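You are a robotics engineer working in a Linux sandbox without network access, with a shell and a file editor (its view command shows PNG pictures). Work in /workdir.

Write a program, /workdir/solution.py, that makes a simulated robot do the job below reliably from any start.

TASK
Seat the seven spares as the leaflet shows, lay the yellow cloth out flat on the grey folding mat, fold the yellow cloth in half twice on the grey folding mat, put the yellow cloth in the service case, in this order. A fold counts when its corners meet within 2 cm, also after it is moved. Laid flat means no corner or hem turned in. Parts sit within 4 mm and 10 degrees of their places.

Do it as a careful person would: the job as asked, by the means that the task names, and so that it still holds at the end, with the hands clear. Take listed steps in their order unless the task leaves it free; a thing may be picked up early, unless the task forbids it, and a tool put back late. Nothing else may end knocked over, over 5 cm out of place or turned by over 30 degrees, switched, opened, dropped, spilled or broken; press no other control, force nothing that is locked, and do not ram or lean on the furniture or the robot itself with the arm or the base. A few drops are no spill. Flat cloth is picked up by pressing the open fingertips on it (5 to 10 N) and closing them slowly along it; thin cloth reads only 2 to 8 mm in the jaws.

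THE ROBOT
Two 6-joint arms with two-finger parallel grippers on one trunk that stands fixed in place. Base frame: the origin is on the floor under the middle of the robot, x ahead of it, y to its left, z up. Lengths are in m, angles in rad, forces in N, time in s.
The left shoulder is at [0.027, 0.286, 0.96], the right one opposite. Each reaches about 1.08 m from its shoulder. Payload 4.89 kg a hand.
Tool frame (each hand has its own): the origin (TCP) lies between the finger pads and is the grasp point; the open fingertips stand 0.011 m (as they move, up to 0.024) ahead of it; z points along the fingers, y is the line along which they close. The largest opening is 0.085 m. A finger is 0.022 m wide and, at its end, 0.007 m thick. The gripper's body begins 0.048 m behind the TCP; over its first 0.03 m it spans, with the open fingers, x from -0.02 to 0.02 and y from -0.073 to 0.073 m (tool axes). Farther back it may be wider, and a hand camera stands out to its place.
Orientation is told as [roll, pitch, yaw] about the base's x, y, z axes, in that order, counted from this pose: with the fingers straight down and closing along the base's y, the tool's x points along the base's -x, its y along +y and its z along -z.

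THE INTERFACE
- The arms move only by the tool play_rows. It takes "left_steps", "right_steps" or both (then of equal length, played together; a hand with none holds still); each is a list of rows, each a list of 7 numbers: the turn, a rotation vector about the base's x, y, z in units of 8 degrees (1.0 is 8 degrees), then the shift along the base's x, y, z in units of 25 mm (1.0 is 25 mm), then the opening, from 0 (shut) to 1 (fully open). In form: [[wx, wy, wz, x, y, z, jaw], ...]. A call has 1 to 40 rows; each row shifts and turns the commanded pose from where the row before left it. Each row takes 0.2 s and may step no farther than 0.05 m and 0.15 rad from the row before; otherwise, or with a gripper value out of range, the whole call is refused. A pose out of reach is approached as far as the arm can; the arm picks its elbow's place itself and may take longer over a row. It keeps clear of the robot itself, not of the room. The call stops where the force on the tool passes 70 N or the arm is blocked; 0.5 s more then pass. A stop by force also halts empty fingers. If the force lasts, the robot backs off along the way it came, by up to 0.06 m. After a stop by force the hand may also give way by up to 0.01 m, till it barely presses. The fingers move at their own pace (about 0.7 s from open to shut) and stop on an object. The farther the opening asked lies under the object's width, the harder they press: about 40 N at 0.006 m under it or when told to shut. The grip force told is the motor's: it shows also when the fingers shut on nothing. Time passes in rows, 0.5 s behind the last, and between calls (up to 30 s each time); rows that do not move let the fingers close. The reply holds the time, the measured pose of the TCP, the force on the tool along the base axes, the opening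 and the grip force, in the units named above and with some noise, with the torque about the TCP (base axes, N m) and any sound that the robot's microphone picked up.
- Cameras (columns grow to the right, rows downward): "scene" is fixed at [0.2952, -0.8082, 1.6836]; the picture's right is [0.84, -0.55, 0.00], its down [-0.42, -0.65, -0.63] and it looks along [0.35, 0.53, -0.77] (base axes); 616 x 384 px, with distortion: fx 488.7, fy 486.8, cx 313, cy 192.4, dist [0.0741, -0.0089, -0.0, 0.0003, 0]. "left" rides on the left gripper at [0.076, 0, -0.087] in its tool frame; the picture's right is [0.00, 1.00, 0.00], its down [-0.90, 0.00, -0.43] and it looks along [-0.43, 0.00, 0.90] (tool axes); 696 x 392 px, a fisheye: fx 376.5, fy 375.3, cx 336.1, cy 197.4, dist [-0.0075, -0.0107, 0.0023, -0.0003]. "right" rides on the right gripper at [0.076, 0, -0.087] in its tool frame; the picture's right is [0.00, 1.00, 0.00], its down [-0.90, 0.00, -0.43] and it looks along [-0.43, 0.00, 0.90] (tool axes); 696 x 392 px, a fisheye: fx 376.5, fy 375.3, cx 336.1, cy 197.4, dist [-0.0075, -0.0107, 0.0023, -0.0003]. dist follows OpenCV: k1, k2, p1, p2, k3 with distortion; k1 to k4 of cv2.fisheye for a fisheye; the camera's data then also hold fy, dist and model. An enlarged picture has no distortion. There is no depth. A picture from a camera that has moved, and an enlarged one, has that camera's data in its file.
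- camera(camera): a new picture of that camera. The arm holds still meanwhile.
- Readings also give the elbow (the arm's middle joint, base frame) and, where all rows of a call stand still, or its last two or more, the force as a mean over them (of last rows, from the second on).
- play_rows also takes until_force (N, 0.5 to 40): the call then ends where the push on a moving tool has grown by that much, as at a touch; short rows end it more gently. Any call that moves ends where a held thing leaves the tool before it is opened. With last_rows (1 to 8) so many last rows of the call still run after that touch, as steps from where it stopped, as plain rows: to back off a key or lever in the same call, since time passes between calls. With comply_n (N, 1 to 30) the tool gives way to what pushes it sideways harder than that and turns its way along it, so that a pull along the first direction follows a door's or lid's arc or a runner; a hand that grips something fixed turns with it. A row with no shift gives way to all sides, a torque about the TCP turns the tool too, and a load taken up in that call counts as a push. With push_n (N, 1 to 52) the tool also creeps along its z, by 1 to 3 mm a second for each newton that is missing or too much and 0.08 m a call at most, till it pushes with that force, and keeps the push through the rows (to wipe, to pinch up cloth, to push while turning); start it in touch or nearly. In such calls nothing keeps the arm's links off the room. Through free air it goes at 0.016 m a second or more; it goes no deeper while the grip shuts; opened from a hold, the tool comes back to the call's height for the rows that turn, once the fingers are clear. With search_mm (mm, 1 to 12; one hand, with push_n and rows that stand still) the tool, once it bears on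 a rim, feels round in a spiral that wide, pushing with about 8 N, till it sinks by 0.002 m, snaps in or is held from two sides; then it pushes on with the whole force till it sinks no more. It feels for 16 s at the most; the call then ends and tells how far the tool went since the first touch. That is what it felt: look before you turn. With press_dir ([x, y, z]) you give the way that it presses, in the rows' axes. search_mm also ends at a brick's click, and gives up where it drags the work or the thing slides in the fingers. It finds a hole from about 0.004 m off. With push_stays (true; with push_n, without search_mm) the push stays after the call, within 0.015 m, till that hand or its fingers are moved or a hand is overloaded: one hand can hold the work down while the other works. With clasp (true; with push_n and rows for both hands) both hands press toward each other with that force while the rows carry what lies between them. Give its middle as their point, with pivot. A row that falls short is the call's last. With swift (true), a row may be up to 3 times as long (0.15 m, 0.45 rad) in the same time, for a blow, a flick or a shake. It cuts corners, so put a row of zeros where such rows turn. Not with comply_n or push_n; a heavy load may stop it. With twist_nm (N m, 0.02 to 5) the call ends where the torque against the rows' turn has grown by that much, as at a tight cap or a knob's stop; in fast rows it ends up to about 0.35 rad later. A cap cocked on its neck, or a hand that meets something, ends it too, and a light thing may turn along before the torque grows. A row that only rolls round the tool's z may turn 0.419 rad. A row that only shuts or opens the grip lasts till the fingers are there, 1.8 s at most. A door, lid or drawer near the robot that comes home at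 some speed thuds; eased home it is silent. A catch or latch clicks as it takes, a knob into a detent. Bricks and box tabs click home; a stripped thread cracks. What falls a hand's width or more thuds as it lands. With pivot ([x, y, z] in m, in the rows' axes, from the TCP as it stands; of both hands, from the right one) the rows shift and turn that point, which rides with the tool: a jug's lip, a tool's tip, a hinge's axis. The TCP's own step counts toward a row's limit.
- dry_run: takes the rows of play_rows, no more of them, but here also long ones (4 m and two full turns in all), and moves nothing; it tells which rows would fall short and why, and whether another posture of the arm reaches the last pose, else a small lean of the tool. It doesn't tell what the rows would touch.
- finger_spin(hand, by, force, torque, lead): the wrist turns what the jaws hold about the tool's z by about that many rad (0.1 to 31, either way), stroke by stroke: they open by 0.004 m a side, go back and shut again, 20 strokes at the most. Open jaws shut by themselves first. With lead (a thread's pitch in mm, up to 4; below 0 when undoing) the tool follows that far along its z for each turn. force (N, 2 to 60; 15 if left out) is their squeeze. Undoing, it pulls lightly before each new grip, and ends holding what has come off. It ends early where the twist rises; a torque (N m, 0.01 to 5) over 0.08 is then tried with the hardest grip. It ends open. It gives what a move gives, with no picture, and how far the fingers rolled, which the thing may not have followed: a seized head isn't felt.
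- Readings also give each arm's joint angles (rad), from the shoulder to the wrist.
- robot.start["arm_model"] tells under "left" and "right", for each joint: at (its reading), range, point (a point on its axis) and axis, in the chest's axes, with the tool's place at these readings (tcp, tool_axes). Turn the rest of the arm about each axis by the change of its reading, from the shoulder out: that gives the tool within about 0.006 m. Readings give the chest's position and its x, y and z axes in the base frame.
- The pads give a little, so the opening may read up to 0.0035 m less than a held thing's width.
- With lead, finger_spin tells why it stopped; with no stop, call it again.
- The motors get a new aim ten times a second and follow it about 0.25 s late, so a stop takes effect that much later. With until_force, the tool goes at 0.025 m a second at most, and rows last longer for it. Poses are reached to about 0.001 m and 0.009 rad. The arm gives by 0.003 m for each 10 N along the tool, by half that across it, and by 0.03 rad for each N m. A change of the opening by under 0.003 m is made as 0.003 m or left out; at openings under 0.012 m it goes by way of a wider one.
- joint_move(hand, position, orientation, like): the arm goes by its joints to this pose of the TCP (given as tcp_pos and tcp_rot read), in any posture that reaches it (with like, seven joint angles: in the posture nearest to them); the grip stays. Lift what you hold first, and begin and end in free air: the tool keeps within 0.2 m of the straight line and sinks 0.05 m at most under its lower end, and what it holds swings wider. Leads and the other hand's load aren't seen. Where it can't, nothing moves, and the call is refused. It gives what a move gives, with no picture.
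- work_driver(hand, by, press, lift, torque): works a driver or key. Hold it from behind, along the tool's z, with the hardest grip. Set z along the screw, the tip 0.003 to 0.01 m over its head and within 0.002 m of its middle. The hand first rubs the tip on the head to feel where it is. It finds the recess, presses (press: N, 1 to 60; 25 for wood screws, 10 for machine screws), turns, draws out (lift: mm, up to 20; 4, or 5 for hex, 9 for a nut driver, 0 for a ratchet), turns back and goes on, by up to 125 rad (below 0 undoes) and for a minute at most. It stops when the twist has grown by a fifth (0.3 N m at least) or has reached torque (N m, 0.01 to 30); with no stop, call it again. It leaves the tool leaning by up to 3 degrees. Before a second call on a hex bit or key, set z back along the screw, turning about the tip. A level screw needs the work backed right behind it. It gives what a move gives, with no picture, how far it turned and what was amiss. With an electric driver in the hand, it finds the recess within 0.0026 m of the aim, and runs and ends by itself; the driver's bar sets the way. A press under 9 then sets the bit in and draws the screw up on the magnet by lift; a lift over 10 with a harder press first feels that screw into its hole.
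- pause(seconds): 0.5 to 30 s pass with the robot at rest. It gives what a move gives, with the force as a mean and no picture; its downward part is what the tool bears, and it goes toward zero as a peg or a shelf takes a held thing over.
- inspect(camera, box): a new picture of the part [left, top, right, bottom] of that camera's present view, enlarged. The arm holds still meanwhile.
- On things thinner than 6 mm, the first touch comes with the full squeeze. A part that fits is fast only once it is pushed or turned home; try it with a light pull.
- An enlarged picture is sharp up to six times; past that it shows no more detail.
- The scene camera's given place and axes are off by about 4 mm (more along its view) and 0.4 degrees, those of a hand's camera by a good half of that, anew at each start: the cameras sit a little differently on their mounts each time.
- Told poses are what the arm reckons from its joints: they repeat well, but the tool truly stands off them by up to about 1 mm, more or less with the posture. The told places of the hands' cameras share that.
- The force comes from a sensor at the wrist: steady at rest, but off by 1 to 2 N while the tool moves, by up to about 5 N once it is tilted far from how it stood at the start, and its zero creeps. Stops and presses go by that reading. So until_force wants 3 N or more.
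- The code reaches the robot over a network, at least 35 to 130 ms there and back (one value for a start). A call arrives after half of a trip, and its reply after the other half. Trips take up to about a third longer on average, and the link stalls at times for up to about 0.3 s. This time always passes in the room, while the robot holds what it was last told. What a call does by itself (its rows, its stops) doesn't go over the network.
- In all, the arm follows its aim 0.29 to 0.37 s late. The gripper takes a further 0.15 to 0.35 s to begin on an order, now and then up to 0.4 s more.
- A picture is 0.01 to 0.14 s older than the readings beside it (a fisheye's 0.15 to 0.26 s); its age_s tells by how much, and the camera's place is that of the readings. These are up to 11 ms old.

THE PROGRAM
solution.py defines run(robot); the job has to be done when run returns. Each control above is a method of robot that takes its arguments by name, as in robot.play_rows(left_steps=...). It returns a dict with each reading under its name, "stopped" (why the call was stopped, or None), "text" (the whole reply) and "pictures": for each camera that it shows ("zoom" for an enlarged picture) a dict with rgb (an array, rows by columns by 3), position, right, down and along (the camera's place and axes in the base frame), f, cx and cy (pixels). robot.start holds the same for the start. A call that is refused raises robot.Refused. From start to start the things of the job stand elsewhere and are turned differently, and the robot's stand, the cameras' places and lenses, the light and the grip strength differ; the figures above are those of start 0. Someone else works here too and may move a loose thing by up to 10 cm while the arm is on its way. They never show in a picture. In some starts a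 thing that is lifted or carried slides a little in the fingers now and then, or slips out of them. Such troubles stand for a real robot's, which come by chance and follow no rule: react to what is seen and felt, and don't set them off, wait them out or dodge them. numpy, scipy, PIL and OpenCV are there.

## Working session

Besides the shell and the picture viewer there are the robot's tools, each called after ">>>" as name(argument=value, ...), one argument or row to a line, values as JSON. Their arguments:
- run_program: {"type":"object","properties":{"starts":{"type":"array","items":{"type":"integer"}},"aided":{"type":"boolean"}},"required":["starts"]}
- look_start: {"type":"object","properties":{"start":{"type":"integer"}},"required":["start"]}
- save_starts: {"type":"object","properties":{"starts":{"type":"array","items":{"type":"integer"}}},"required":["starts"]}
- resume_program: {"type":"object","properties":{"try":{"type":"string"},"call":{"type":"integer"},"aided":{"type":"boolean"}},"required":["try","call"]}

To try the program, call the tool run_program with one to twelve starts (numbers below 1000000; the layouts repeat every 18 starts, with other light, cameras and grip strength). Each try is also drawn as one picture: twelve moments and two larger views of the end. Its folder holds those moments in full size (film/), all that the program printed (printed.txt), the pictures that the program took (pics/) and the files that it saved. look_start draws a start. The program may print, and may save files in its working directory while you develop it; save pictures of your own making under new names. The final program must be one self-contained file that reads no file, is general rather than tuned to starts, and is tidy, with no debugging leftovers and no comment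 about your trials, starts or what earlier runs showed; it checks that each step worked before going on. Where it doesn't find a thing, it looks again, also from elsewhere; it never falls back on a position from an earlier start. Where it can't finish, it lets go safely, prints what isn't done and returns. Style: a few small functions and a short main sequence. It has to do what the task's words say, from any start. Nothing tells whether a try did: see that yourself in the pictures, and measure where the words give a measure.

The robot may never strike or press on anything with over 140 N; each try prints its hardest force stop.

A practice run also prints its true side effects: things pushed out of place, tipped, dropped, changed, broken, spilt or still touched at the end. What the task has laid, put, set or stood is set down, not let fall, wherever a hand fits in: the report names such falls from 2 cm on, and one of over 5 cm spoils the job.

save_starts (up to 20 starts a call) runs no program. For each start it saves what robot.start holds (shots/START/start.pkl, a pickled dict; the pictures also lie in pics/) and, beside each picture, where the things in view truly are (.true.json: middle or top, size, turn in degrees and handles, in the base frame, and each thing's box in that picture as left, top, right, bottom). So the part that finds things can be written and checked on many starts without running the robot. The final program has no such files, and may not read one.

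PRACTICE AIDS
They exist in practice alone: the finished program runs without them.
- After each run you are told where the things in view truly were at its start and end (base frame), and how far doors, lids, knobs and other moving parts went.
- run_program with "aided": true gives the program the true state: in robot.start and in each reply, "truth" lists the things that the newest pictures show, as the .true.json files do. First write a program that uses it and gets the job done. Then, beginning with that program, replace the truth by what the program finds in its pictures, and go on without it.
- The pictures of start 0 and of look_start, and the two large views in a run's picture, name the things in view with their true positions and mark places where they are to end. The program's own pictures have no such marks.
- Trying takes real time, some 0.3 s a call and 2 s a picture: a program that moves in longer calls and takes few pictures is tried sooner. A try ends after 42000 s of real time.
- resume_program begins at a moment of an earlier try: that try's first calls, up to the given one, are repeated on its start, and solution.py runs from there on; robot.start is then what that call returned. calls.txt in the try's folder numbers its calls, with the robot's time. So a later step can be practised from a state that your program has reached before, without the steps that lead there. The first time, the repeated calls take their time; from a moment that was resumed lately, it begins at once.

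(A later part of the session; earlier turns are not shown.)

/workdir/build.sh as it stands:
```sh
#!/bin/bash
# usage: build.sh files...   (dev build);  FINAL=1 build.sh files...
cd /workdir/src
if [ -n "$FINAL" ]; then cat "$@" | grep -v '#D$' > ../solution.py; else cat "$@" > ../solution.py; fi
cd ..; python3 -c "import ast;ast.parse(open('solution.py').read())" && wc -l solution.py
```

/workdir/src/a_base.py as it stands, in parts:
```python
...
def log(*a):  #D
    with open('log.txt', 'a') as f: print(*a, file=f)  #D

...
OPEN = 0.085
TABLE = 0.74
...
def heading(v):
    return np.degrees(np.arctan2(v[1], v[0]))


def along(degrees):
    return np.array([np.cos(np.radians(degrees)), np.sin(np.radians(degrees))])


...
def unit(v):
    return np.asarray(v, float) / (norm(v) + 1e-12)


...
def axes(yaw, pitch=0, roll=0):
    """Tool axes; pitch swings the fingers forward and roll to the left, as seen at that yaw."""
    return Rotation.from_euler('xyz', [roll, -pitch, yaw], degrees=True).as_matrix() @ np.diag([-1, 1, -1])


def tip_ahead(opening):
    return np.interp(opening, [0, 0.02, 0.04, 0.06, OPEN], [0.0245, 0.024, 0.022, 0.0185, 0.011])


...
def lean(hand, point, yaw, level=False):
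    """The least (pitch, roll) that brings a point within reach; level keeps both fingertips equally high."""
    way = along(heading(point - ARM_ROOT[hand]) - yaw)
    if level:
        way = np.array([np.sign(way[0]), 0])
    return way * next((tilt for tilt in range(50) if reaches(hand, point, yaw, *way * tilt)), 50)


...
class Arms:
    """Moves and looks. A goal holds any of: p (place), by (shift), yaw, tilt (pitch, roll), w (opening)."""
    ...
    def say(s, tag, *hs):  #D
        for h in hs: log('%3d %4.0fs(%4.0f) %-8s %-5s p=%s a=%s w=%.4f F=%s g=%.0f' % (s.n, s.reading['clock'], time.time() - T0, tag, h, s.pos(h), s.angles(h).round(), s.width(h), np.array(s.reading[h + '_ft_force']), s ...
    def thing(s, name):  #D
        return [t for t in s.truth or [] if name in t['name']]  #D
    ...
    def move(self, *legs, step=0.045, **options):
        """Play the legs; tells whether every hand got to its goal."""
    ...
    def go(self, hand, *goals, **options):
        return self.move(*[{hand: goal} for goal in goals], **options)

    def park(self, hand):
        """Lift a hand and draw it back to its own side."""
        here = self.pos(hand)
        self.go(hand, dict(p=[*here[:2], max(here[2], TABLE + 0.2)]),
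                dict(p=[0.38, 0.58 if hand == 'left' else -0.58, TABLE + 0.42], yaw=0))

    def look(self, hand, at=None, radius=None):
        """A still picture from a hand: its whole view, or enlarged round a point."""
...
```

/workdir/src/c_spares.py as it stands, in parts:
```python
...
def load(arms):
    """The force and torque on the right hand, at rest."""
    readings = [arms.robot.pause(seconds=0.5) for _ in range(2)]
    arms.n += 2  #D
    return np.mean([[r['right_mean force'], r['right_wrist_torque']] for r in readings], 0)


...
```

```bash
cd /workdir; cat dev/lib2.py; echo ------; cat dev/flat2.py; echo -----; cat dev/pin.py
```

```text
import numpy as np, cv2, pickle, time
from scipy.spatial.transform import Rotation as Rot

HANDS = ('left', 'right')
DOWN = np.diag([-1., 1., -1.])
BASE = {'left': np.array([0.06, 0.42, 0.96]), 'right': np.array([0.06, -0.42, 0.96])}
OPEN = 0.085
T0 = time.time()
def log(*a):
    with open('log.txt', 'a') as f: print(*a, file=f)
np.set_printoptions(precision=4, suppress=True, linewidth=200)

def axes(yaw, pitch=0., roll=0.):
    return Rot.from_euler('xyz', [roll, -pitch, yaw], degrees=True).as_matrix() @ DOWN
def wrap(a, m=360.): return (a + m / 2) % m - m / 2
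def heading(v): return float(np.degrees(np.arctan2(v[1], v[0])))
def unit(v): return np.asarray(v, float) / (np.linalg.norm(v) + 1e-12)
def along(deg): return np.array([np.cos(np.radians(deg)), np.sin(np.radians(deg))])
def tip_ahead(w): return float(np.interp(w, [0, 0.02, 0.04, 0.06, 0.085], [0.0245, 0.024, 0.022, 0.0185, 0.011]))

def extension(h, p, R):
    z = R[:, 2]; W = np.asarray(p) - 0.2421 * z - BASE[h]
    a = np.arctan2(W[1], W[0]) + (1 if h == 'left' else -1) * np.arcsin(0.134 / np.hypot(*W[:2]))
    e = np.array([np.cos(a), np.sin(a), 0.])
    z5 = unit(np.cross(z, [-e[1], e[0], 0.]))
    V = W - 0.1 * z5 * np.sign(z5 @ e)
    return np.hypot(V @ e, V[2])

def lean(h, p, yaw, pitch=0., level=False):
    """pitch, roll to reach"""
    out = heading(np.asarray(p)[:2] - BASE[h][:2]) - yaw
    c, s = along(out)
    if level: c, s = np.sign(c), 0.
    for d in np.arange(0, 50, 1.):
        if extension(h, p, axes(yaw, pitch + c * d, s * d)) < 0.795: break
    return pitch + c * d, s * d

class Bot:
    def __init__(s, robot):
        s.robot = robot; s.r = robot.start
        if 'left_tcp_pos' not in s.r: s.r = robot.pause(seconds=0.5)
        s.jaw = {h: min(OPEN, s.width(h)) if s.width(h) > 0.008 else 0. for h in HANDS}
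        s.n = 0; s.truth = s.r.get('truth'); s.lens = {h: s.cam(h) for h in HANDS}
    def pos(s, h): return np.array(s.r[h + '_tcp_pos'])
    def ang(s, h):
        r, p, y = np.degrees(s.r[h + '_tcp_rot']); return np.array([y, -p, r])
    def force(s, h): return np.array(s.r[h + '_ft_force'])
    def width(s, h): return s.r[h + '_width']
    def rows(s, legs, step):
        hands = [h for h in HANDS if any(h in l for l in legs)]
        cur = {h: np.r_[s.pos(h), s.ang(h), s.jaw[h]] for h in hands}
        rows = {h: [] for h in hands}
        for leg in legs:
            new = {}
            for h in hands:
                g = leg.get(h, {}); n = cur[h].copy()
                if 'p' in g: n[:3] = g['p']
                if 'by' in g: n[:3] += g['by']
                if 'yaw' in g: n[3] = g['yaw']
                if 'pitch' in g: n[4:6] = g['pitch'], g.get('roll', 0.)
                elif 'p' in g: n[4:6] = lean(h, n[:3], n[3])
                if 'w' in g: n[6] = g['w']
                new[h] = n
            k = leg.get('n') or max(1, int(np.ceil(max(max(np.linalg.norm(new[h][:3] - cur[h][:3]) / leg.get('step', step), np.linalg.norm(new[h][3:6] - cur[h][3:6]) / 7.5) for h in hands))))
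            for h in hands:
                q = np.linspace(cur[h], new[h], k + 1)
                for a, b in zip(q, q[1:]):
                    turn = Rot.from_matrix(axes(*b[3:6]) @ axes(*a[3:6]).T).as_rotvec(degrees=True)
                    w = b[6] if leg.get('slow') else new[h][6]
                    rows[h].append([*map(float, turn / 8), *map(float, (b[:3] - a[:3]) / 0.025), float(np.clip(w / OPEN, 0, 1))])
            cur = new
        return rows, cur
    def move(s, *legs, step=0.045, **kw):
        rows, end = s.rows(legs, step)
        for h in end: s.jaw[h] = end[h][6]
        for i in range(0, len(next(iter(rows.values()))), 40):
            s.r = s.robot.play_rows(**{h + '_steps': v[i:i + 40] for h, v in rows.items()}, **kw); s.n += 1
            s.truth = s.r.get('truth')
            if s.r['stopped']:
                if 'as much as was asked' not in s.r['stopped']: log('  STOPPED', s.r['stopped'])
                return s.r['stopped']
        for h in end:
            if np.linalg.norm(end[h][:3] - s.pos(h)) > 0.008 and 'push_n' not in kw: log('  SHORT', h, end[h], s.pos(h), s.ang(h), [l for l in s.r['text'].split('\n') if not l.startswith(('left_', 'right_', 'chest', 'clock'))])
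    def go(s, h, step=0.045, opts={}, **g): return s.move({h: g}, step=step, **opts)
    def cam(s, c):
        r = s.robot.camera(camera=c); s.n += 1; s.truth = r.get('truth'); return r['pictures'][c]
    def zoom(s, c, box):
        r = s.robot.inspect(camera=c, box=[int(b) for b in box]); s.n += 1; s.truth = r.get('truth'); return r['pictures']['zoom']
    def say(s, tag, *hs):
        for h in hs: log('%3d %4.0fs(%4.0f) %-8s %-5s p=%s a=%s w=%.4f F=%s g=%.0f' % (s.n, s.r['clock'], time.time() - T0, tag, h, s.pos(h), s.ang(h).round(), s.width(h), s.force(h), s.r[h + '_finger_force']))
    def thing(s, name):
        return [t for t in s.truth if t['name'] == name][0]

def project(pic, P):
    P = np.asarray(P, float)
    q = (P - pic['position']) @ np.array([pic['right'], pic['down'], pic['along']]).T
    x, y, z = q[..., 0], q[..., 1], q[..., 2]
    k = pic.get('dist')
    if pic.get('model') == 'fisheye':
        r = np.hypot(x, y) + 1e-12; t = np.arctan2(r, z)
        s = t * (1 + k[0] * t**2 + k[1] * t**4 + k[2] * t**6 + k[3] * t**8) / r
    else:
        s = 1 / np.maximum(z, 1e-6)
        if k is not None:
            r2 = (x * x + y * y) * s * s; s = s * (1 + k[0] * r2 + k[1] * r2 * r2)
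    return np.stack([pic['cx'] + pic['f'] * x * s, pic['cy'] + pic.get('fy', pic['f']) * y * s], -1)

class Top:
    def __init__(s, pic, mid, half=0.3, z=0.743, px=0.001):
        s.px = px; s.o = np.array(mid[:2]) - half; n = int(2 * half / px); s.z = z
        X, Y = np.meshgrid(s.o[0] + np.arange(n) * px, s.o[1] + np.arange(n) * px, indexing='ij')
        uv = project(pic, np.dstack([X, Y, np.full_like(X, z)])).astype(np.float32)
        s.rgb = cv2.remap(pic['rgb'], uv[..., 0], uv[..., 1], cv2.INTER_LINEAR)
    def xy(s, cr): return s.o + np.asarray(cr, float)[..., ::-1] * s.px
    def cr(s, xy): return ((np.asarray(xy)[..., :2] - s.o) / s.px)[..., ::-1]

def yellow(rgb):
    f = cv2.GaussianBlur(rgb.astype(np.float32), (0, 0), 0.8); r, g, b = f[..., 0], f[..., 1], f[..., 2]
    return ((np.minimum(r, g) - b > 0.22 * (r + 10)) & (r > 0.92 * g) & (g > 0.68 * r) & (r > 25)).astype(np.uint8)

def outline(top):
    m = cv2.morphologyEx(yellow(top.rgb), cv2.MORPH_CLOSE, np.ones((3, 3), np.uint8))
    cs, _ = cv2.findContours(m, cv2.RETR_EXTERNAL, cv2.CHAIN_APPROX_NONE)
    P = top.xy(max(cs, key=cv2.contourArea)[:, 0])
    from scipy.ndimage import gaussian_filter1d
    P = gaussian_filter1d(P, 1.0, axis=0, mode='wrap')
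    d = np.r_[0, np.cumsum(np.linalg.norm(np.diff(np.vstack([P, P[:1]]), axis=0), axis=1))]
    t = np.arange(0, d[-1], 0.001)
    P = np.stack([np.interp(t, d, np.r_[P[:, k], P[0, k]]) for k in (0, 1)], 1)
    area = 0.5 * np.sum(P[:, 0] * np.roll(P[:, 1], -1) - P[:, 1] * np.roll(P[:, 0], -1))
    return (P if area > 0 else P[::-1]), abs(area)

def line(Q):
    m = Q.mean(0); d = np.linalg.svd(Q - m, full_matrices=False)[2][0]
    d = d * np.sign(d @ (Q[-1] - Q[0]))
    return m, d, np.abs((Q - m) @ [-d[1], d[0]]).max()

def tips(P, k=12):
    a = P - np.roll(P, k, 0); b = np.roll(P, -k, 0) - P; n = len(P)
    turn = np.degrees(np.arctan2(a[:, 0] * b[:, 1] - a[:, 1] * b[:, 0], (a * b).sum(1)))
    out = []
    for i in range(n):
        if turn[i] > 35 and turn[i] >= turn[np.arange(i - k, i + k + 1) % n].max():
            if out and i - out[-1]['i'] < k: continue
            m1, u, e1 = line(P[(i - np.arange(4, 24)) % n]); m2, v, e2 = line(P[(i + np.arange(4, 24)) % n])
            st = np.linalg.lstsq(np.array([u, -v]).T, m2 - m1, rcond=None)[0]
            apex = m1 + st[0] * u; blunt = np.linalg.norm(apex - P[i])
            out.append(dict(i=i, p=apex if blunt < 0.004 else P[i], angle=np.degrees(np.arccos(np.clip(u @ v, -1, 1))), inward=unit(u + v), u=u, v=v, blunt=blunt, rough=max(e1, e2)))
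    return out

def look_pose(h, at, height=0.40):
    p = np.array([at[0] - 0.04, at[1], 0.74 + height])
    while extension(h, p, axes(0, (at[0] - 0.04 - p[0]) * 95)) > 0.79:
        p[:2] -= 0.01 * unit(p[:2] - BASE[h][:2])
    return dict(p=p, yaw=0., pitch=(at[0] - 0.04 - p[0]) * 95, w=OPEN)

def unproject(pic, uv, z):
    uv = np.asarray(uv, float)
    d = ((uv - [pic['cx'], pic['cy']]) / pic['f']) @ np.array([pic['right'], pic['down']]) + pic['along']
    return pic['position'] + d * ((z - pic['position'][2]) / d[..., 2:])

def survey(b, h, at, tag='', other=None):
    b.move({h: look_pose(h, at), **(other or {})})
    pic = b.zoom(h, [116, 0, 556, 392])
    top = Top(pic, at, 0.36, px=0.001)
    P, area = outline(top)
    uv = project({**pic, **b.lens[h], **{k: pic[k] for k in ('position', 'right', 'down', 'along')}}, np.c_[P, np.full(len(P), 0.743)])
    lo, hi = uv.min(0) - 14, uv.max(0) + 14; mid = (lo + hi) / 2; r = min(195, (hi - lo).max() / 2)
    mid = np.clip(mid, r, np.array([696, 392]) - r)
    pic = b.zoom(h, [*(mid - r), *(mid + r)])
    top = Top(pic, (P.min(0) + P.max(0)) / 2, 0.22, px=0.0005)
    P, area = outline(top)
    tr = b.thing('yellow cloth')
    pickle.dump((pic, tr, at), open('sv_%03d_%s.pkl' % (b.n, tag), 'wb'))
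    im = top.rgb[..., ::-1].copy()
    T = tips(P)
    for t in T: cv2.circle(im, tuple(top.cr(t['p']).astype(int)), 12, (255, 0, 0), 2); cv2.putText(im, '%d' % t['angle'], tuple(top.cr(t['p'] - 0.025 * t['inward']).astype(int) - [15, 0]), 0, 1.1, (255, 255, 255), 3)
    for j, c in enumerate(tr['own_corners']): cv2.putText(im, str(j), tuple(top.cr(c).astype(int) + [-8, 8]), 0, 1.3, (0, 0, 255), 4)
    cv2.imwrite('sv_%03d_%s.jpg' % (b.n, tag), im)
    log('   survey', b.n, tag, 'area %.4f' % area, tr['lies_open'], tr['own_corners'])
    return P, area, T, tr

def grip_pose(h, p, yaw, w, z, pitch=0.):
    pitch, _ = lean(h, [p[0], p[1], z + 0.05], yaw, pitch, level=True)
    R = axes(yaw, pitch)
    return dict(p=np.r_[p[:2], z + 0.011 * abs(R[2, 0])] - R[:, 2] * tip_ahead(w), yaw=yaw, pitch=pitch, w=w)

def pinch(b, spots, w=0.03, z=0.743, high=0.06, give=None, push=7):
    """spots: hand -> (xy, yaw[, pitch])"""
    goal = {h: grip_pose(h, s[0], s[1], w, z, *s[2:]) for h, s in spots.items()}
    up = lambda dz: {h: {**g, 'p': g['p'] + [0, 0, dz]} for h, g in goal.items()}
    b.move(up(high), {**up(0.003), 'step': 0.02})
    if np.any([np.linalg.norm(b.pos(h) - goal[h]['p']) > 0.008 for h in goal]):
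        b.move({h: dict(by=[0, 0, 0.05]) for h in goal}); return False
    legs = [{**{h: {} for h in goal}, 'n': 4}]
    if give: legs.append({**{h: dict(by=[*give[h], 0], w=0.014) for h in goal}, 'n': 4, 'slow': True})
    b.move(*legs, {h: dict(w=0.) for h in goal}, push_n=push); b.say('shut', *goal)
    b.move({h: dict(by=[0, 0, 0.03]) for h in goal}, step=0.015); b.say('lift', *goal)
    return all(b.width(h) > 0.0006 for h in goal)
------
L = 0.275
def cross(a, b): return a[0] * b[1] - a[1] * b[0]
def cornerness(t): return max(0, t['angle'] - 98) / 10 + max(0, 75 - t['angle']) / 40 + t['blunt'] / 0.004 + t['rough'] / 0.003

def drop(b):
    hs = [h for h in HANDS if b.jaw[h] < 0.01]
    if hs: b.move({h: dict(w=0.04) for h in hs}, {h: dict(by=[0, 0, 0.06]) for h in hs})

def lay_one(b, mat, length):
    x = mat[0] - 0.04; y = mat[1] - 0.15; top = 0.766 + length
    here = b.pos('left')
    b.move({'left': dict(p=[(here[0] + x) / 2, (here[1] + y) / 2 + 0.03, top - 0.05])}, {'left': dict(p=[x, y - 0.02, top + 0.03], yaw=0)}, {'left': {}, 'n': 2},
           {'left': dict(p=[x, y + 0.09, top - 0.04])}, {'left': dict(p=[x, y + length, 0.81])}, {'left': dict(p=[x, y + length + 0.06, 0.775])}, step=0.035)
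    b.say('laid', 'left')

def lay_two(b, mat, side, centre):
    span = b.pos('left')[:2] - b.pos('right')[:2]; d = np.linalg.norm(span); turn = wrap(90 - heading(span))
    yaw = {h: b.ang(h)[0] + turn for h in HANDS}
    cx, cy = centre; edge = mat[0] - 0.218
    def both(x, d, z, **k):
        y = max(cy, mat[1] - 0.135 + d / 2)
        return {**{h: dict(p=[x, y + s * d / 2, z], yaw=yaw[h]) for h, s in zip(HANDS, (1, -1))}, **k}
    mid = (b.pos('left') + b.pos('right'))[:2] / 2
    legs = []
    x0 = edge + 0.05 if side > 0 else mat[0] + 0.05; Z = 1.08
    N = max(3, int(abs(turn) / 20))
    for i in range(1, N + 1):
        f = i / N; m = mid + f * (np.array([x0, cy]) - mid); u = along(heading(span) + f * turn) * (d - 0.005) / 2
        legs.append({h: dict(p=[*(m + s * u), 0.80 + (Z - 0.8) * min(1, f * 1.5)], yaw=yaw[h] - (1 - f) * turn) for h, s in zip(HANDS, (1, -1))})
    b.move(*legs, step=0.04); b.say('up', *HANDS)
    st = b.move(both(x0, 0.36, Z), step=0.005, until_force=3); b.say('taut', *HANDS)
    d = b.pos('left')[1] - b.pos('right')[1]
    log('   span', round(d, 3), bool(st), b.thing('yellow cloth')['own_corners'])
    d -= 0.008
    if side > 0:
        b.move(both(edge - 0.04, d, Z), both(edge - 0.04, d, 0.82), step=0.04); b.say('front', *HANDS)
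        b.move(both(edge + 0.04, d, 0.80), both(cx + L / 2 - 0.05, d, 0.785), both(cx + L / 2 - 0.017, d, 0.769), step=0.03)
    else:
        xl = mat[0] + 0.21; xe = cx - L / 2 + 0.017
        b.move(both(xl, d, 1.06), {'left': {}, 'right': {}, 'n': 2}, both(xl - 0.10, d, 0.985), both(xe + 0.05, d, 0.79), both(xe, d, 0.769), step=0.03)
    b.say('laid', *HANDS)
    spread(b, {'left': np.array([0, 1.]), 'right': np.array([0, -1.])})

def spread(b, out, w=0.032):
    b.move({**{h: {} for h in out}, 'n': 3}, {**{h: dict(by=[*(o * (w / 2 + 0.002)), 0], w=w) for h, o in out.items()}, 'n': 4, 'slow': True}, {**{h: {} for h in out}, 'n': 1}, push_n=3); b.say('spread', *out)
    b.move({h: dict(by=[0, 0, 0.06]) for h in out}, step=0.02)

def pairs(P, T, last):
    cen = P.mean(0); out = []; n = len(P)
    for s in T:
        for t in T:
            span = s['p'] - t['p']; d = np.linalg.norm(span)
            if not 0.18 < d < 0.30 or abs(wrap(heading(span) - 75)) > 90: continue
            i, j = (s['i'], t['i']) if (t['i'] - s['i']) % n < n / 2 else (t['i'], s['i'])
            Q = P[(i + np.arange((j - i) % n + 1)) % n]
            bow = np.abs((Q - t['p']) @ [-span[1], span[0]] / d).max()
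            again = sum(min(np.linalg.norm(q['p'] - p) for p in last) < 0.05 for q in (s, t))
            cost = cornerness(s) + cornerness(t) + max(0, abs(d - L) - 0.005) / 0.015 + bow / 0.015 + again + abs(wrap(heading(span) - 90)) / 60
            out.append((cost, len(out), s, t, 1 if cross(span, cen - t['p']) > 0 else -1))
    return sorted(out)

def is_flat(P, area, tr):
    C = np.array(tr['own_corners'])
    e = np.linalg.norm(C - np.roll(C, 1, 0), axis=1); dg = np.linalg.norm(C - np.roll(C, 2, 0), axis=1)[:2]
    log('   sides', e, dg, 'z', C[:, 2])
    return tr['lies_open'] > 0.95 and dg.min() > 0.372

def flatten(b, mat):
    park = {'right': dict(p=[mat[0] - 0.12, mat[1] - 0.33, 1.0], yaw=0)}
    centre = (mat[0] - 0.02, mat[1])
    at = b.thing('yellow cloth')['centre']; last = [np.zeros(2)]; best = 0
    for k in range(7):
        P, area, T, tr = survey(b, 'left', at, 'look', park)
        at = mat
        if is_flat(P, area, tr): return True
        pr = pairs(P, T, last)
        if pr and area > 0.5 * L * L and (area > best - 0.003 or area > 0.7 * L * L):
            best = area
            c, _, s, t, side = pr[0]
            if area < 0.75 * L * L: side = 1
            span = unit(s['p'] - t['p']); yaw = heading(span) - 90
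            log('   pair %.1f' % c, s['p'], t['p'], side, yaw)
            if pinch(b, {h: (q['p'] + 0.022 * q['inward'], yaw) for h, q in zip(HANDS, (s, t))}, give={'left': -0.012 * span, 'right': 0.012 * span}):
                lay_two(b, mat, side, centre); last = [b.pos(h)[:2] for h in HANDS]
            drop(b)
            continue
        best = 0
        if k == 0:
            ok = pinch(b, {'left': (P.mean(0) * 0.4 + 0.6 * P[P[:, 1].argmin()], 0)}, w=0.05, z=0.745)
        else:
            t = min(T, key=lambda t: cornerness(t) - (np.linalg.norm(t['p'] - last[0]) / 0.02 if len(last) == 1 else 0))
            ok = pinch(b, {'left': (t['p'] + 0.02 * t['inward'], wrap(heading(t['inward']), 180))})
        if not ok: drop(b); continue
        lay_one(b, mat, 0.30 if k == 0 else 0.37); G = b.pos('left')[:2]; last = [G]
        if k > 0:
            P, area, T, tr = survey(b, 'right', (mat[0] - 0.04, mat[1] + 0.05), 'kite')
            R = np.linalg.norm(P - G, axis=1); D = P[R.argmax()]; axis = unit(D - G)
            r = np.array([np.linalg.norm(t['p'] - G) for t in T]); log('   r', r)
            if R.max() > 0.30:
                S = [t for t, q in zip(T, r) if 0.21 < q < 0.28 and cornerness(t) < 1.5]
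                if S:
                    t = min(S, key=cornerness); H = t['p'] + 0.02 * t['inward']
                else:
                    Q = P[(R > 0.25) & (R < 0.29)]; off = (Q - G) @ [-axis[1], axis[0]]; H = Q[np.abs(off).argmax()]
                    H = H + 0.012 * unit(G + axis * ((H - G) @ axis) - H)
                span = G - H
                if pinch(b, {'right': (H, heading(span) - 90)}):
                    b.go('left', by=[0, 0, 0.02], yaw=heading(span) - 90)
                    lay_two(b, mat, 1, centre); last = [b.pos(h)[:2] for h in HANDS]
        drop(b)
    P, area, T, tr = survey(b, 'left', mat, 'look', park)
    return is_flat(P, area, tr)
-----
def side_view(b, p, tag, r=0.2):
    sc = b.lens.get('scene') or b.lens.setdefault('scene', b.cam('scene'))
    uv = project(sc, p); s = r / np.linalg.norm(p - sc['position']) * sc['f']
    box = np.clip([uv[0] - s * 1.6, uv[1] - s, uv[0] + s * 1.6, uv[1] + s], 0, [616, 384, 616, 384])
    cv2.imwrite('sv_%03d_%s.jpg' % (b.n, tag), b.zoom('scene', box)['rgb'][..., ::-1])
    log('   ', tag, b.thing('yellow cloth')['own_corners'])

def square(C):
    C = np.array(C)[:, :2]; m = C.mean(0)
    return {k: C[np.argmax((C - m) @ v)] for k, v in dict(nl=(-1, 1), nr=(-1, -1), fl=(1, 1), fr=(1, -1)).items()}

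def edge_pinch(b, h, at, out, w=0.04, gap=0.004, give=1., tilt=0., push=7, n=5, z=0.744, yaw=None):
    out = unit(out); yaw = wrap(heading(out) - 90, 180) if yaw is None else yaw
    s = np.sign(along(yaw + 90) @ out)
    mid = np.asarray(at) + out * (gap - w / 2)
    g = grip_pose(h, mid, yaw, w, z); g['roll'] = -s * tilt
    b.move({h: {**g, 'p': g['p'] + [0, 0, 0.05]}}, {h: {**g, 'p': g['p'] + [0, 0, 0.003]}, 'step': 0.02})
    b.move({h: {}, 'n': 5}, push_n=push); log('   torque', b.r[h + '_wrist_torque'], b.pos(h), b.force(h))
    legs = [{h: dict(by=[*(-out * give * (w - 0.014) / 2), 0], w=0.014), 'n': n, 'slow': True}] if n else []
    b.move(*legs, {h: dict(w=0.)}, push_n=push); b.say('shut', h)
    b.move({h: dict(by=[0, 0, 0.03])}, step=0.015); b.say('lift', h)
    return out

def unpinch(b, h, out, w=0.04):
    b.move({h: dict(by=[0, 0, -0.026])}, step=0.015)
    b.move({h: {}, 'n': 2}, {h: dict(by=[*(out * w / 2), 0], w=w), 'n': 4, 'slow': True}, {h: {}}, push_n=3)
    b.go(h, by=[0, 0, 0.05])
```

```bash
cd /workdir; ls runs; ls runs/010_start2 | head -50; cat dev/sheet.py; cat dev/e9.py | head -80; python3 - <<'E'
import json,glob
t=json.load(open(glob.glob('shots/0/pics/*scene*.true.json')[0] if glob.glob('shots/0/pics/*scene*.true.json') else glob.glob('shots/0/*scene*.true.json')[0]))
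for x in (t if isinstance(t,list) else t['things']):
    if 'cloth' in x['name'] or 'mat' in x['name'] or 'case' in x['name']: print(x)
E
```

```text
002_start12
003_start12
004_start12
005_start0
005_start12
005_start2
005_start5
006_start1
006_start15
006_start17
006_start5
007_start1
007_start14
007_start15
007_start17
007_start5
007_start8
008_start14
009_start1
009_start13
009_start15
009_start17
009_start5
009_start8
010_start1
010_start13
010_start15
010_start16
010_start17
010_start2
010_start5
010_start8
011_start2
012_start2
013_start2
014_start0
014_start1
014_start10
014_start13
014_start15
014_start17
014_start2
014_start3
014_start4
014_start7
014_start8
014_start9
015_start1
015_start11
015_start14
015_start17
015_start2
015_start4
015_start6
016_start1
016_start13
016_start17
016_start4
017_start1
017_start13
017_start17
017_start4
018_start1
018_start10
018_start13
018_start14
018_start17
018_start3
018_start4
018_start6
019_start17
019_start22
019_start23
019_start25
019_start26
019_start4
020_start20
020_start27
020_start29
020_start32
020_start35
021_start1
021_start13
021_start17
021_start22
021_start23
021_start25
021_start26
021_start4
022_start1
022_start13
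022_start25
022_start26
023_start1
023_start13
023_start17
023_start25
023_start26
024_start1
024_start13
024_start17
024_start25
024_start26
calls.txt
film
film.png
log.txt
pics
printed.txt
solution.py
sv_003_look.jpg
sv_003_look.pkl
sv_011_look.jpg
sv_011_look.pkl
sv_018_kite.jpg
sv_018_kite.pkl
sv_022_look.jpg
sv_022_look.pkl
sv_030_kite.jpg
sv_030_kite.pkl
sv_043_look.jpg
sv_043_look.pkl
sv_055_look.jpg
sv_055_look.pkl
sv_066_look.jpg
sv_066_look.pkl
sv_078_look.jpg
sv_078_look.pkl
sv_089_look.jpg
sv_089_look.pkl
import sys, cv2, numpy as np, glob, os
def sheet(files, cols, w, out='/tmp/a.png', h=None):
    ims = []
    for f in files:
        im = cv2.imread(f) if isinstance(f, str) else f
        s = w / im.shape[1]
        if h: s = min(s, h / im.shape[0])
        im = cv2.resize(im, None, fx=s, fy=s, interpolation=cv2.INTER_AREA if s < 1 else cv2.INTER_CUBIC)
        if isinstance(f, str):
            t = '/'.join(f.split('/')[-3::2])[:-4] if f.count('/') > 1 else f
            cv2.putText(im, t, (3, 14), 0, 0.45, (0, 0, 0), 3); cv2.putText(im, t, (3, 14), 0, 0.45, (255, 255, 255), 1)
        ims.append(im)
    rows = []
    for i in range(0, len(ims), cols):
        r = ims[i:i + cols]; H = max(x.shape[0] for x in r)
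        row = np.zeros((H, w * cols, 3), np.uint8)
        for j, x in enumerate(r): row[:x.shape[0], j * w:j * w + min(w, x.shape[1])] = x[:, :w]
        rows.append(row)
    cv2.imwrite(out, np.vstack(rows))
if __name__ == '__main__':
    sheet(sys.argv[3:], int(sys.argv[1]), int(sys.argv[2]))
def glance(b, h, at, r):
    b.r = b.robot.pause(seconds=0.5)
    R = axes(*b.ang(h)); c = b.pos(h) + R @ [0.076, 0, -0.087]
    lens = {**b.lens[h], 'position': c, 'right': R @ [0, 1, 0], 'down': R @ [-0.9, 0, -0.43], 'along': R @ [-0.43, 0, 0.9]}
    uv = project(lens, [np.asarray(at) + [*(r * along(a)), 0] for a in range(0, 360, 30)])
    lo, hi = np.clip(uv.min(0), 0, [696, 392]), np.clip(uv.max(0), 0, [696, 392])
    return b.zoom(h, [*lo, *hi])

def run(robot):
    b = Bot(robot); D = {}
    def keep(tag, h, pic): D[tag] = dict(pic=pic, p=b.pos(h), a=b.ang(h), truth=b.truth)
    b.move({h: dict(by=[0, 0, 1.2 - b.pos(h)[2]]) for h in HANDS})
    b.move({'right': dict(p=[0.42, -0.25, 1.2], yaw=0), 'left': dict(p=[0.42, 0.25, 1.2], yaw=0)})
    for h in HANDS: keep('over_' + h, h, b.cam(h))
    mat = np.array(b.thing('grey folding mat')['top']); c = mat + [-0.018, -0.293, 0]
    b.go('left', p=[0.42, 0.45, 1.15])
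    def aim(h, at, height, yaw, pitch=0., back=0.03):
        p = np.r_[at[:2] - along(yaw) * (back + height * np.tan(np.radians(pitch))), 0.74 + height]
        for _ in range(30):
            if extension(h, p, axes(yaw, *lean(h, p, yaw, pitch))) < 0.8 and np.hypot(*(np.array(lean(h, p, yaw, pitch)) - [pitch, 0])) < 8: break
            p[:2] -= 0.01 * unit(p[:2] - BASE[h][:2])
        pi, ro = lean(h, p, yaw, pitch)
        b.go(h, p=p, yaw=yaw, pitch=pi, roll=ro)
    foam = c + [0.09, 0, 0.02]; sp = c + [0.03, -0.25, 0]
    for tag, at, hh, yaw, pitch, r in [('foam0', foam, 0.2, 0, 0, 0.11), ('foam1', foam, 0.2, 90, 5, 0.11), ('sp1', sp, 0.36, 60, 10, 0.24), ('sp0', sp, 0.38, 0, 0, 0.24), ('sp2', sp, 0.36, -60, 10, 0.24), ('foam2', foam, 0.2, -90, 5, 0.11), ('case', foam, 0.3, 0, 20, 0.11)]:
        aim('right', at, hh, yaw, pitch); keep(tag, 'right', glance(b, 'right', at, r))
    parts = [t for t in D['sp0']['truth'] if 'size' in t and 'centre' in t and t['size'][0] < 0.05]
    for i, t in enumerate(parts):
        at = np.array(t['centre'])
        aim('right', at, 0.15, 0, 0, -0.02); keep('part%d' % i, 'right', glance(b, 'right', at, 0.05)); D['part%d' % i]['part'] = t
    if mat[0] < 0.65:
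        for i, t in enumerate(parts):
            at = np.array(t['centre'])
            aim('right', at, 0.13, 0, 38, 0.06); keep('side%d' % i, 'right', glance(b, 'right', at, 0.06)); D['side%d' % i]['part'] = t
    b.move({'right': dict(by=[0, 0, 0.15])}, {'right': dict(p=[0.42, -0.45, 1.15], yaw=0)})
    for tag, hh, yaw, pitch in [('l0', 0.40, 0, 0), ('l1', 0.38, -85, 0), ('l2', 0.3, 0, 20), ('l3', 0.38, 60, 0)]:
        aim('left', mat, hh, yaw, pitch, 0.04); keep(tag, 'left', glance(b, 'left', mat, 0.25))
    pickle.dump(D, open('views.pkl', 'wb'))
{'name': 'yellow cloth', 'centre': [0.683, 0.315, 0.757], 'corners': [[0.703, 0.42, 0.754], [0.654, 0.404, 0.754], [0.639, 0.185, 0.741], [0.69, 0.181, 0.745]], 'top_z': 0.797, 'own_corners': [[0.713, 0.378, 0.741], [0.668, 0.319, 0.741], [0.639, 0.185, 0.741], [0.685, 0.328, 0.776]], 'lies_open': 0.21, 'box': [194, 65, 240, 122]}
{'name': 'grey folding mat', 'top': [0.688, -0.007, 0.742], 'size': [0.356, 0.356], 'yaw': -90.0}
{'name': 'case', 'top': [0.611, -0.3, 0.744], 'size': [0.184, 0.184], 'yaw': -90.0}
```

View /workdir/start0/pics/000_scene.png

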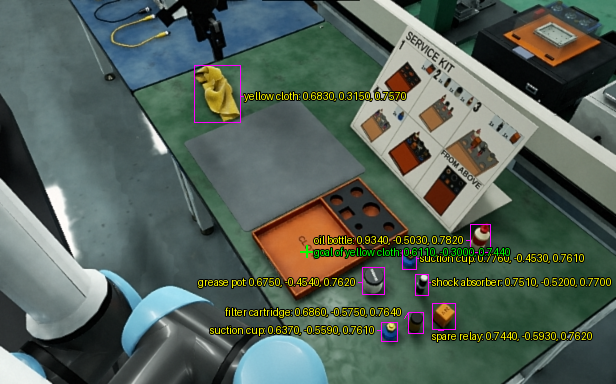

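```bash
cd /workdir; python3 dev/sheet.py 8 240 runs/010_start2/sv_*.jpg runs/010_start5/sv_*.jpg runs/010_start8/sv_*.jpg runs/010_start13/sv_*.jpg runs/010_start17/sv_*.jpg
```

```text
(no output)
```

View /tmp/a.png

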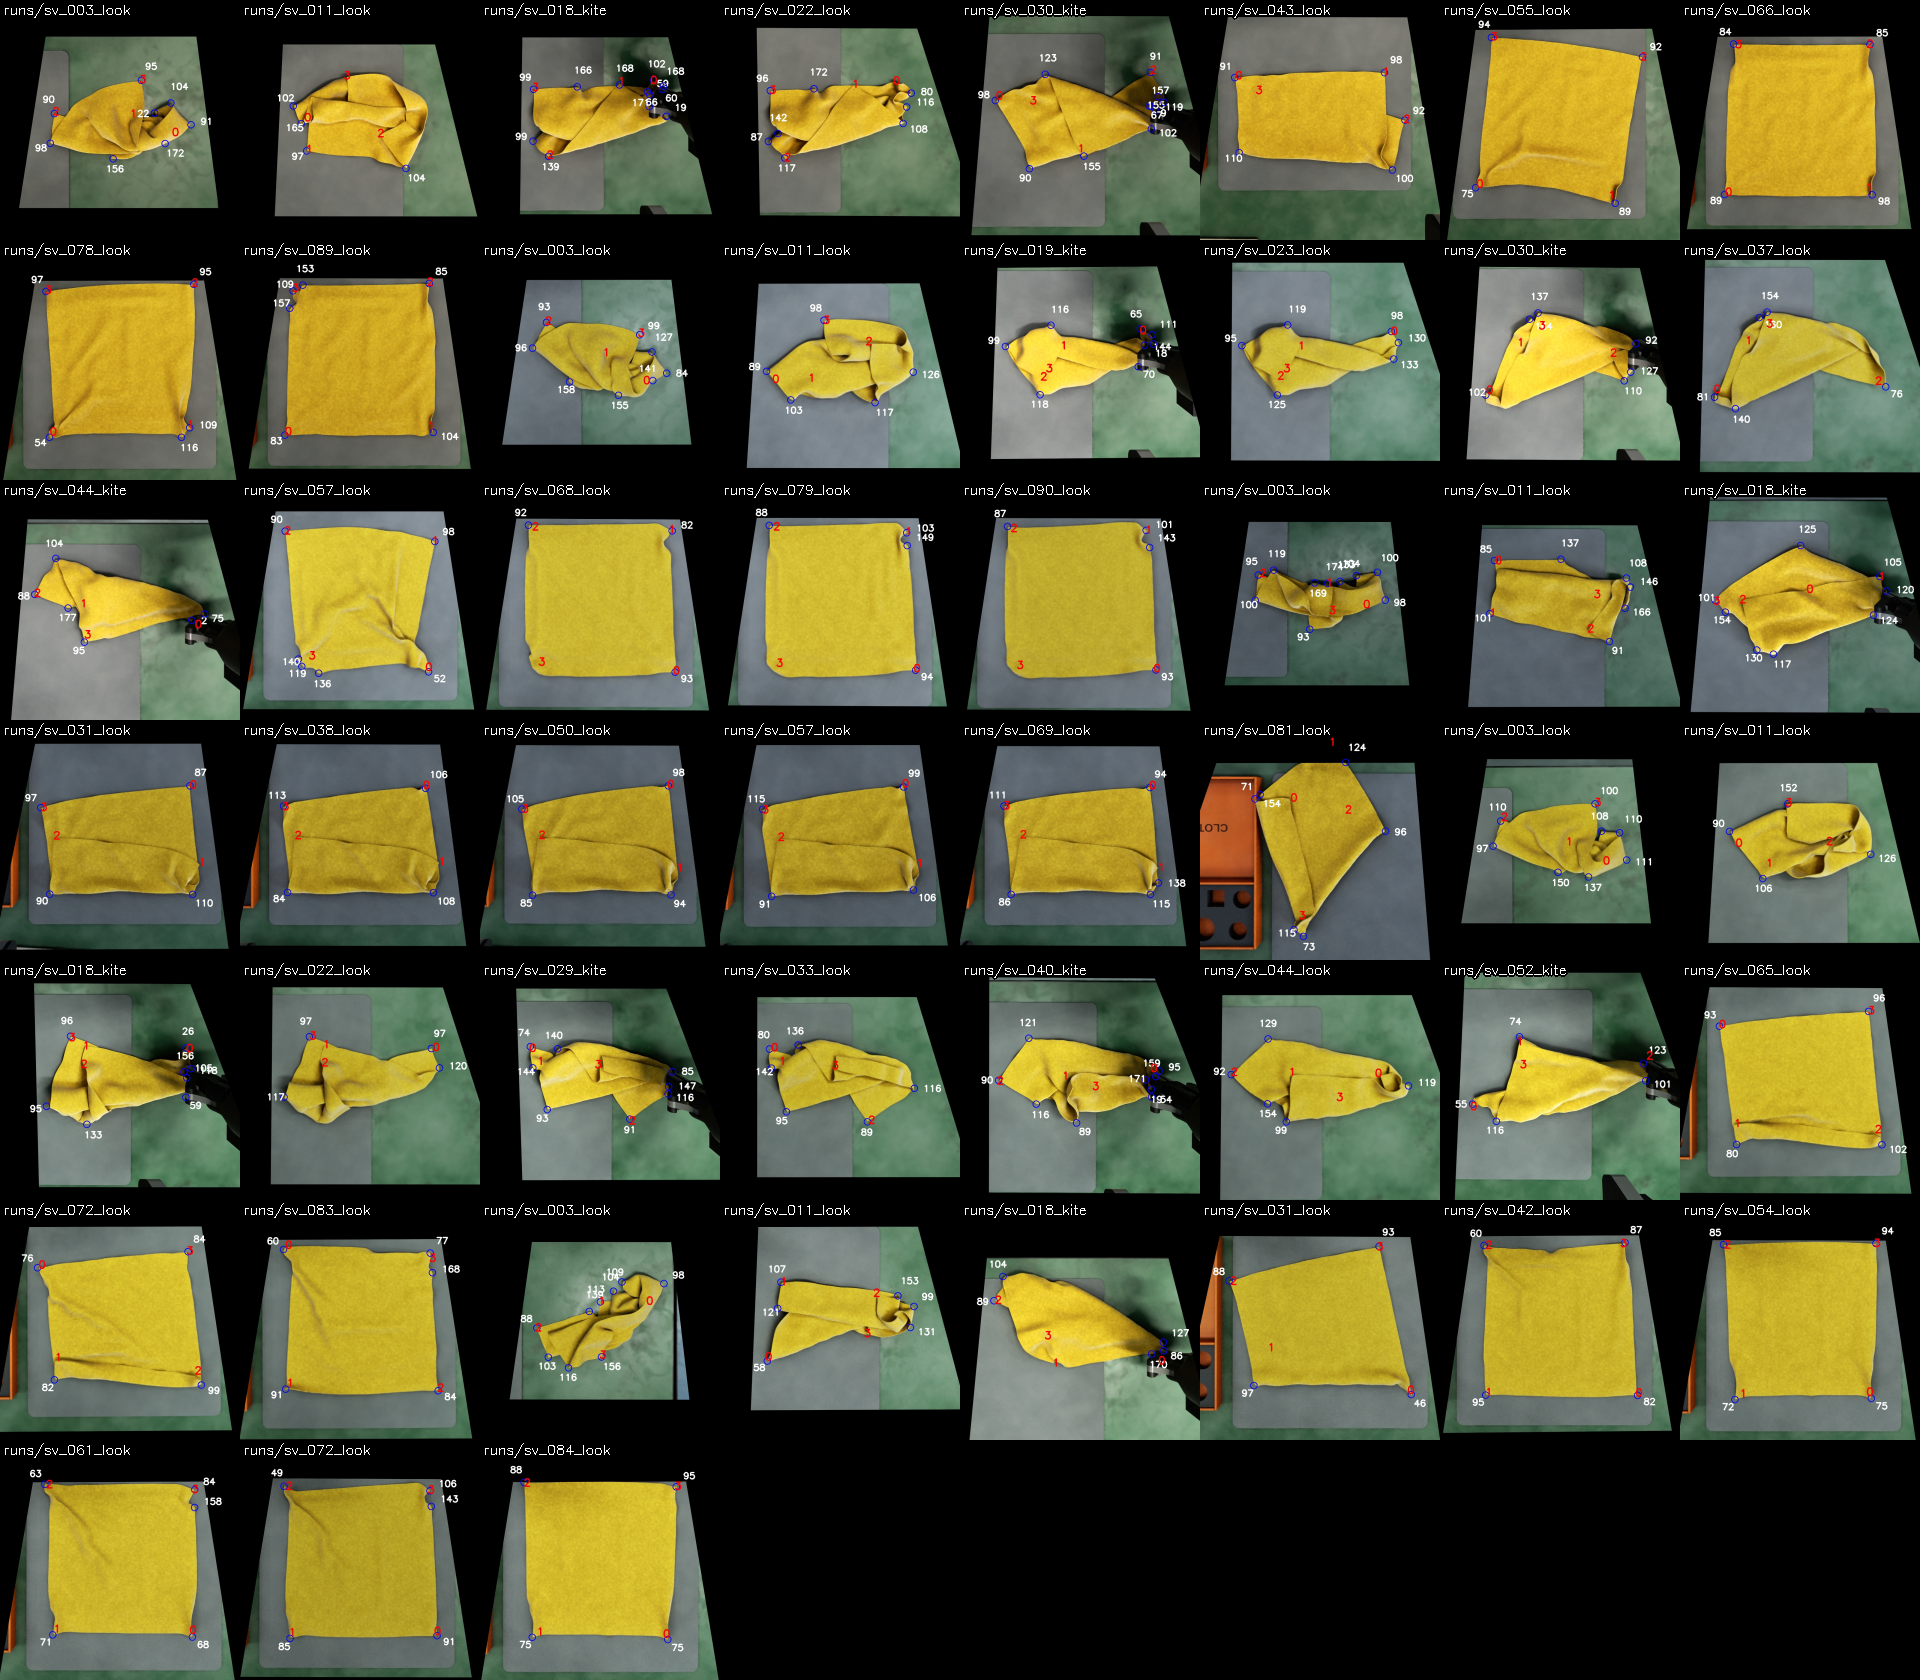

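```bash
cd /workdir; python3 - <<'E'
import json,glob
for s in range(18):
    T={}
    for f in glob.glob(f'shots/{s}/**/*.true.json',recursive=True):
        t=json.load(open(f))
        for x in (t if isinstance(t,list) else t['things']): T[x['name']]=x
    print(s,T['grey folding mat']['top'],T['yellow cloth']['centre'],T['yellow cloth']['lies_open'])
E
cat > src/x_dev.py <<'E'


def truth_cloth(arms, hand='left'):
    r = arms.robot.camera(camera='scene'); arms.n += 1; arms.truth = r.get('truth')
    t = arms.thing('yellow cloth')[0]
    return np.array(t['own_corners']), t['lies_open']


def square(C):
    m = C.mean(0)
    return {k: C[np.argmax((C - m)[:, :2] @ v)] for k, v in dict(nl=(-1, 1), nr=(-1, -1), fl=(1, 1), fr=(1, -1)).items()}


def snap(arms, hand, at, r, tag):
    pic = arms.look(hand, at, r)
    cv2.imwrite('sv_%03d_%s.jpg' % (arms.n, tag), pic['rgb'][..., ::-1])
    t = arms.thing('yellow cloth')
    if t: log('   snap', arms.n, tag, t[0]['lies_open'], t[0]['own_corners'])


def observe(arms, hand, at, yaw, dist=0.16, height=0.09, pitch=40):
    arms.go(hand, dict(p=[*(at[:2] - along(yaw) * dist), TABLE + height + 0.08], yaw=yaw, tilt=(pitch, 0), w=OPEN), dict(by=[0, 0, -0.08]))
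E
cat > src/m_x1.py <<'E'


def grip_pose(hand, at, yaw, opening, z):
    tilt = lean(hand, np.r_[at, z + 0.05], yaw, level=True)
    frame = axes(yaw, *tilt)
    return dict(p=np.r_[at, z + 0.011 * abs(frame[2, 0])] - frame[:, 2] * tip_ahead(opening), yaw=yaw, tilt=tilt, w=opening)


def run(robot):
    arms = Arms(robot); h = 'right'
    arms.park('right')
    for k, (mode, w, gap) in enumerate([('diag', 0.04, 0.003), ('diag', 0.03, 0.003), ('diag', 0.03, -0.012), ('perp', 0.03, 0.003), ('perp', 0.022, 0.003)]):
        if k == 0: C, _ = truth_cloth(arms)
        else: C = np.array(arms.thing('yellow cloth')[0]['own_corners'])
        c = square(C)['nr'][:2]
        if mode == 'diag': out = unit([-1, -1]); at = c; oy = -45
        else: out = np.array([-1., 0]); at = c + [0, 0.014]; oy = -90
        if k in (0, 3): observe(arms, 'left', c + [0.01, 0.01], oy)
        g = grip_pose(h, at + out * (gap - w / 2), heading(out) % 360 - 90, w, 0.743)
        arms.go(h, {**g, 'p': g['p'] + [0, 0, 0.05]}); arms.go(h, {**g, 'p': g['p'] + [0, 0, 0.003]}, step=0.02)
        arms.move({h: {}, 'n': 4}, {h: dict(by=[*(-out * (w - 0.014) / 2), 0], w=0.014), 'n': 4}, push_n=7)
        P = np.r_[c + 0.01, 0.755]
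        snap(arms, 'left', P, 0.04, 'half%d' % k)
        arms.move({h: dict(w=0)}, push_n=7); arms.say('shut', h)
        arms.go(h, dict(by=[0, 0, 0.03]), step=0.015); arms.say('lift', h)
        snap(arms, 'left', P + [0, 0, 0.015], 0.04, 'lift%d' % k)
        arms.go(h, dict(by=[0, 0, -0.022]), step=0.015)
        arms.move({h: dict(by=[*(out * 0.02), 0], w=0.04), 'n': 4}, {h: {}, 'n': 2})
        snap(arms, 'left', P, 0.04, 'open%d' % k)
        arms.go(h, dict(by=[0, 0, 0.05]))
        snap(arms, 'left', P, 0.04, 'left%d' % k)
E
./build.sh a_base.py b_see.py x_dev.py m_x1.py
```

```text
0 [0.688, -0.007, 0.742] [0.683, 0.315, 0.757] 0.21
1 [0.788, 0.143, 0.742] [0.759, 0.424, 0.756] 0.22
2 [0.638, 0.143, 0.742] [0.602, 0.429, 0.756] 0.29
3 [0.788, 0.093, 0.742] [0.827, 0.386, 0.758] 0.2
4 [0.738, -0.007, 0.742] [0.782, 0.294, 0.756] 0.24
5 [0.688, 0.093, 0.742] [0.692, 0.316, 0.759] 0.27
6 [0.738, -0.007, 0.742] [0.728, 0.305, 0.753] 0.24
7 [0.738, 0.043, 0.742] [0.682, 0.306, 0.756] 0.31
8 [0.788, -0.007, 0.742] [0.816, 0.244, 0.756] 0.2
9 [0.688, 0.043, 0.742] [0.605, 0.3, 0.759] 0.24
10 [0.688, 0.043, 0.742] [0.73, 0.33, 0.758] 0.29
11 [0.688, 0.043, 0.742] [0.686, 0.376, 0.754] 0.25
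12 [0.738, 0.043, 0.742] [0.7, 0.299, 0.758] 0.29
13 [0.738, 0.193, 0.742] [0.667, 0.476, 0.757] 0.27
14 [0.688, 0.193, 0.742] [0.675, 0.438, 0.757] 0.2
15 [0.688, -0.007, 0.742] [0.691, 0.24, 0.758] 0.24
16 [0.788, 0.093, 0.742] [0.826, 0.31, 0.759] 0.28
17 [0.488, 0.143, 0.742] [0.442, 0.478, 0.756] 0.23
385 solution.py
```

>>> resume_program(
  try="010_start2",
  call=66,
  aided=true,
)

```text
start 2: the program ran to its end; ended at 262 s after 86 calls; force stops 0; side effects: none; picture: runs/025_start2/film.png
truly, at the start (base frame, m): oil bottle middle [0.721, -0.407, 0.782], turned 119.0 degrees; grease pot middle [0.813, -0.306, 0.762], turned 61.0 degrees; filter cartridge middle [0.666, -0.454, 0.764], turned -89.0 degrees; spare relay middle [0.462, -0.425, 0.762], turned 104.0 degrees; shock absorber middle [0.487, -0.337, 0.77], turned 34.0 degrees; suction cup middle [0.615, -0.368, 0.761], turned 58.0 degrees; suction cup middle [0.552, -0.362, 0.761], turned -19.0 degrees; yellow cloth middle [0.602, 0.429, 0.756], its own corners [[0.614, 0.514, 0.741], [0.58, 0.437, 0.741], [0.576, 0.295, 0.743], [0.517, 0.454, 0.744]], 29% lying open; grey folding mat top [0.638, 0.143, 0.742], turned -90.0 degrees; case top [0.561, -0.15, 0.744], turned -90.0 degrees; service case middle [0.62, -0.15, 0.752], turned -90.0 degrees
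truly, at the end (base frame, m): oil bottle middle [0.721, -0.407, 0.782], turned 119.0 degrees; grease pot middle [0.813, -0.306, 0.762], turned 61.0 degrees; filter cartridge middle [0.666, -0.454, 0.764], turned -89.0 degrees; spare relay middle [0.462, -0.425, 0.762], turned 104.0 degrees; shock absorber middle [0.487, -0.337, 0.77], turned 34.0 degrees; suction cup middle [0.615, -0.368, 0.761], turned 58.0 degrees; suction cup middle [0.552, -0.362, 0.761], turned -19.0 degrees; yellow cloth middle [0.612, 0.132, 0.744], its own corners [[0.744, -0.002, 0.744], [0.74, 0.255, 0.768], [0.473, 0.261, 0.743], [0.5, 0.029, 0.743]], 96% lying open; grey folding mat top [0.638, 0.143, 0.742], turned -90.0 degrees; case top [0.561, -0.15, 0.744], turned -90.0 degrees; service case middle [0.62, -0.15, 0.752], turned -90.0 degrees
```

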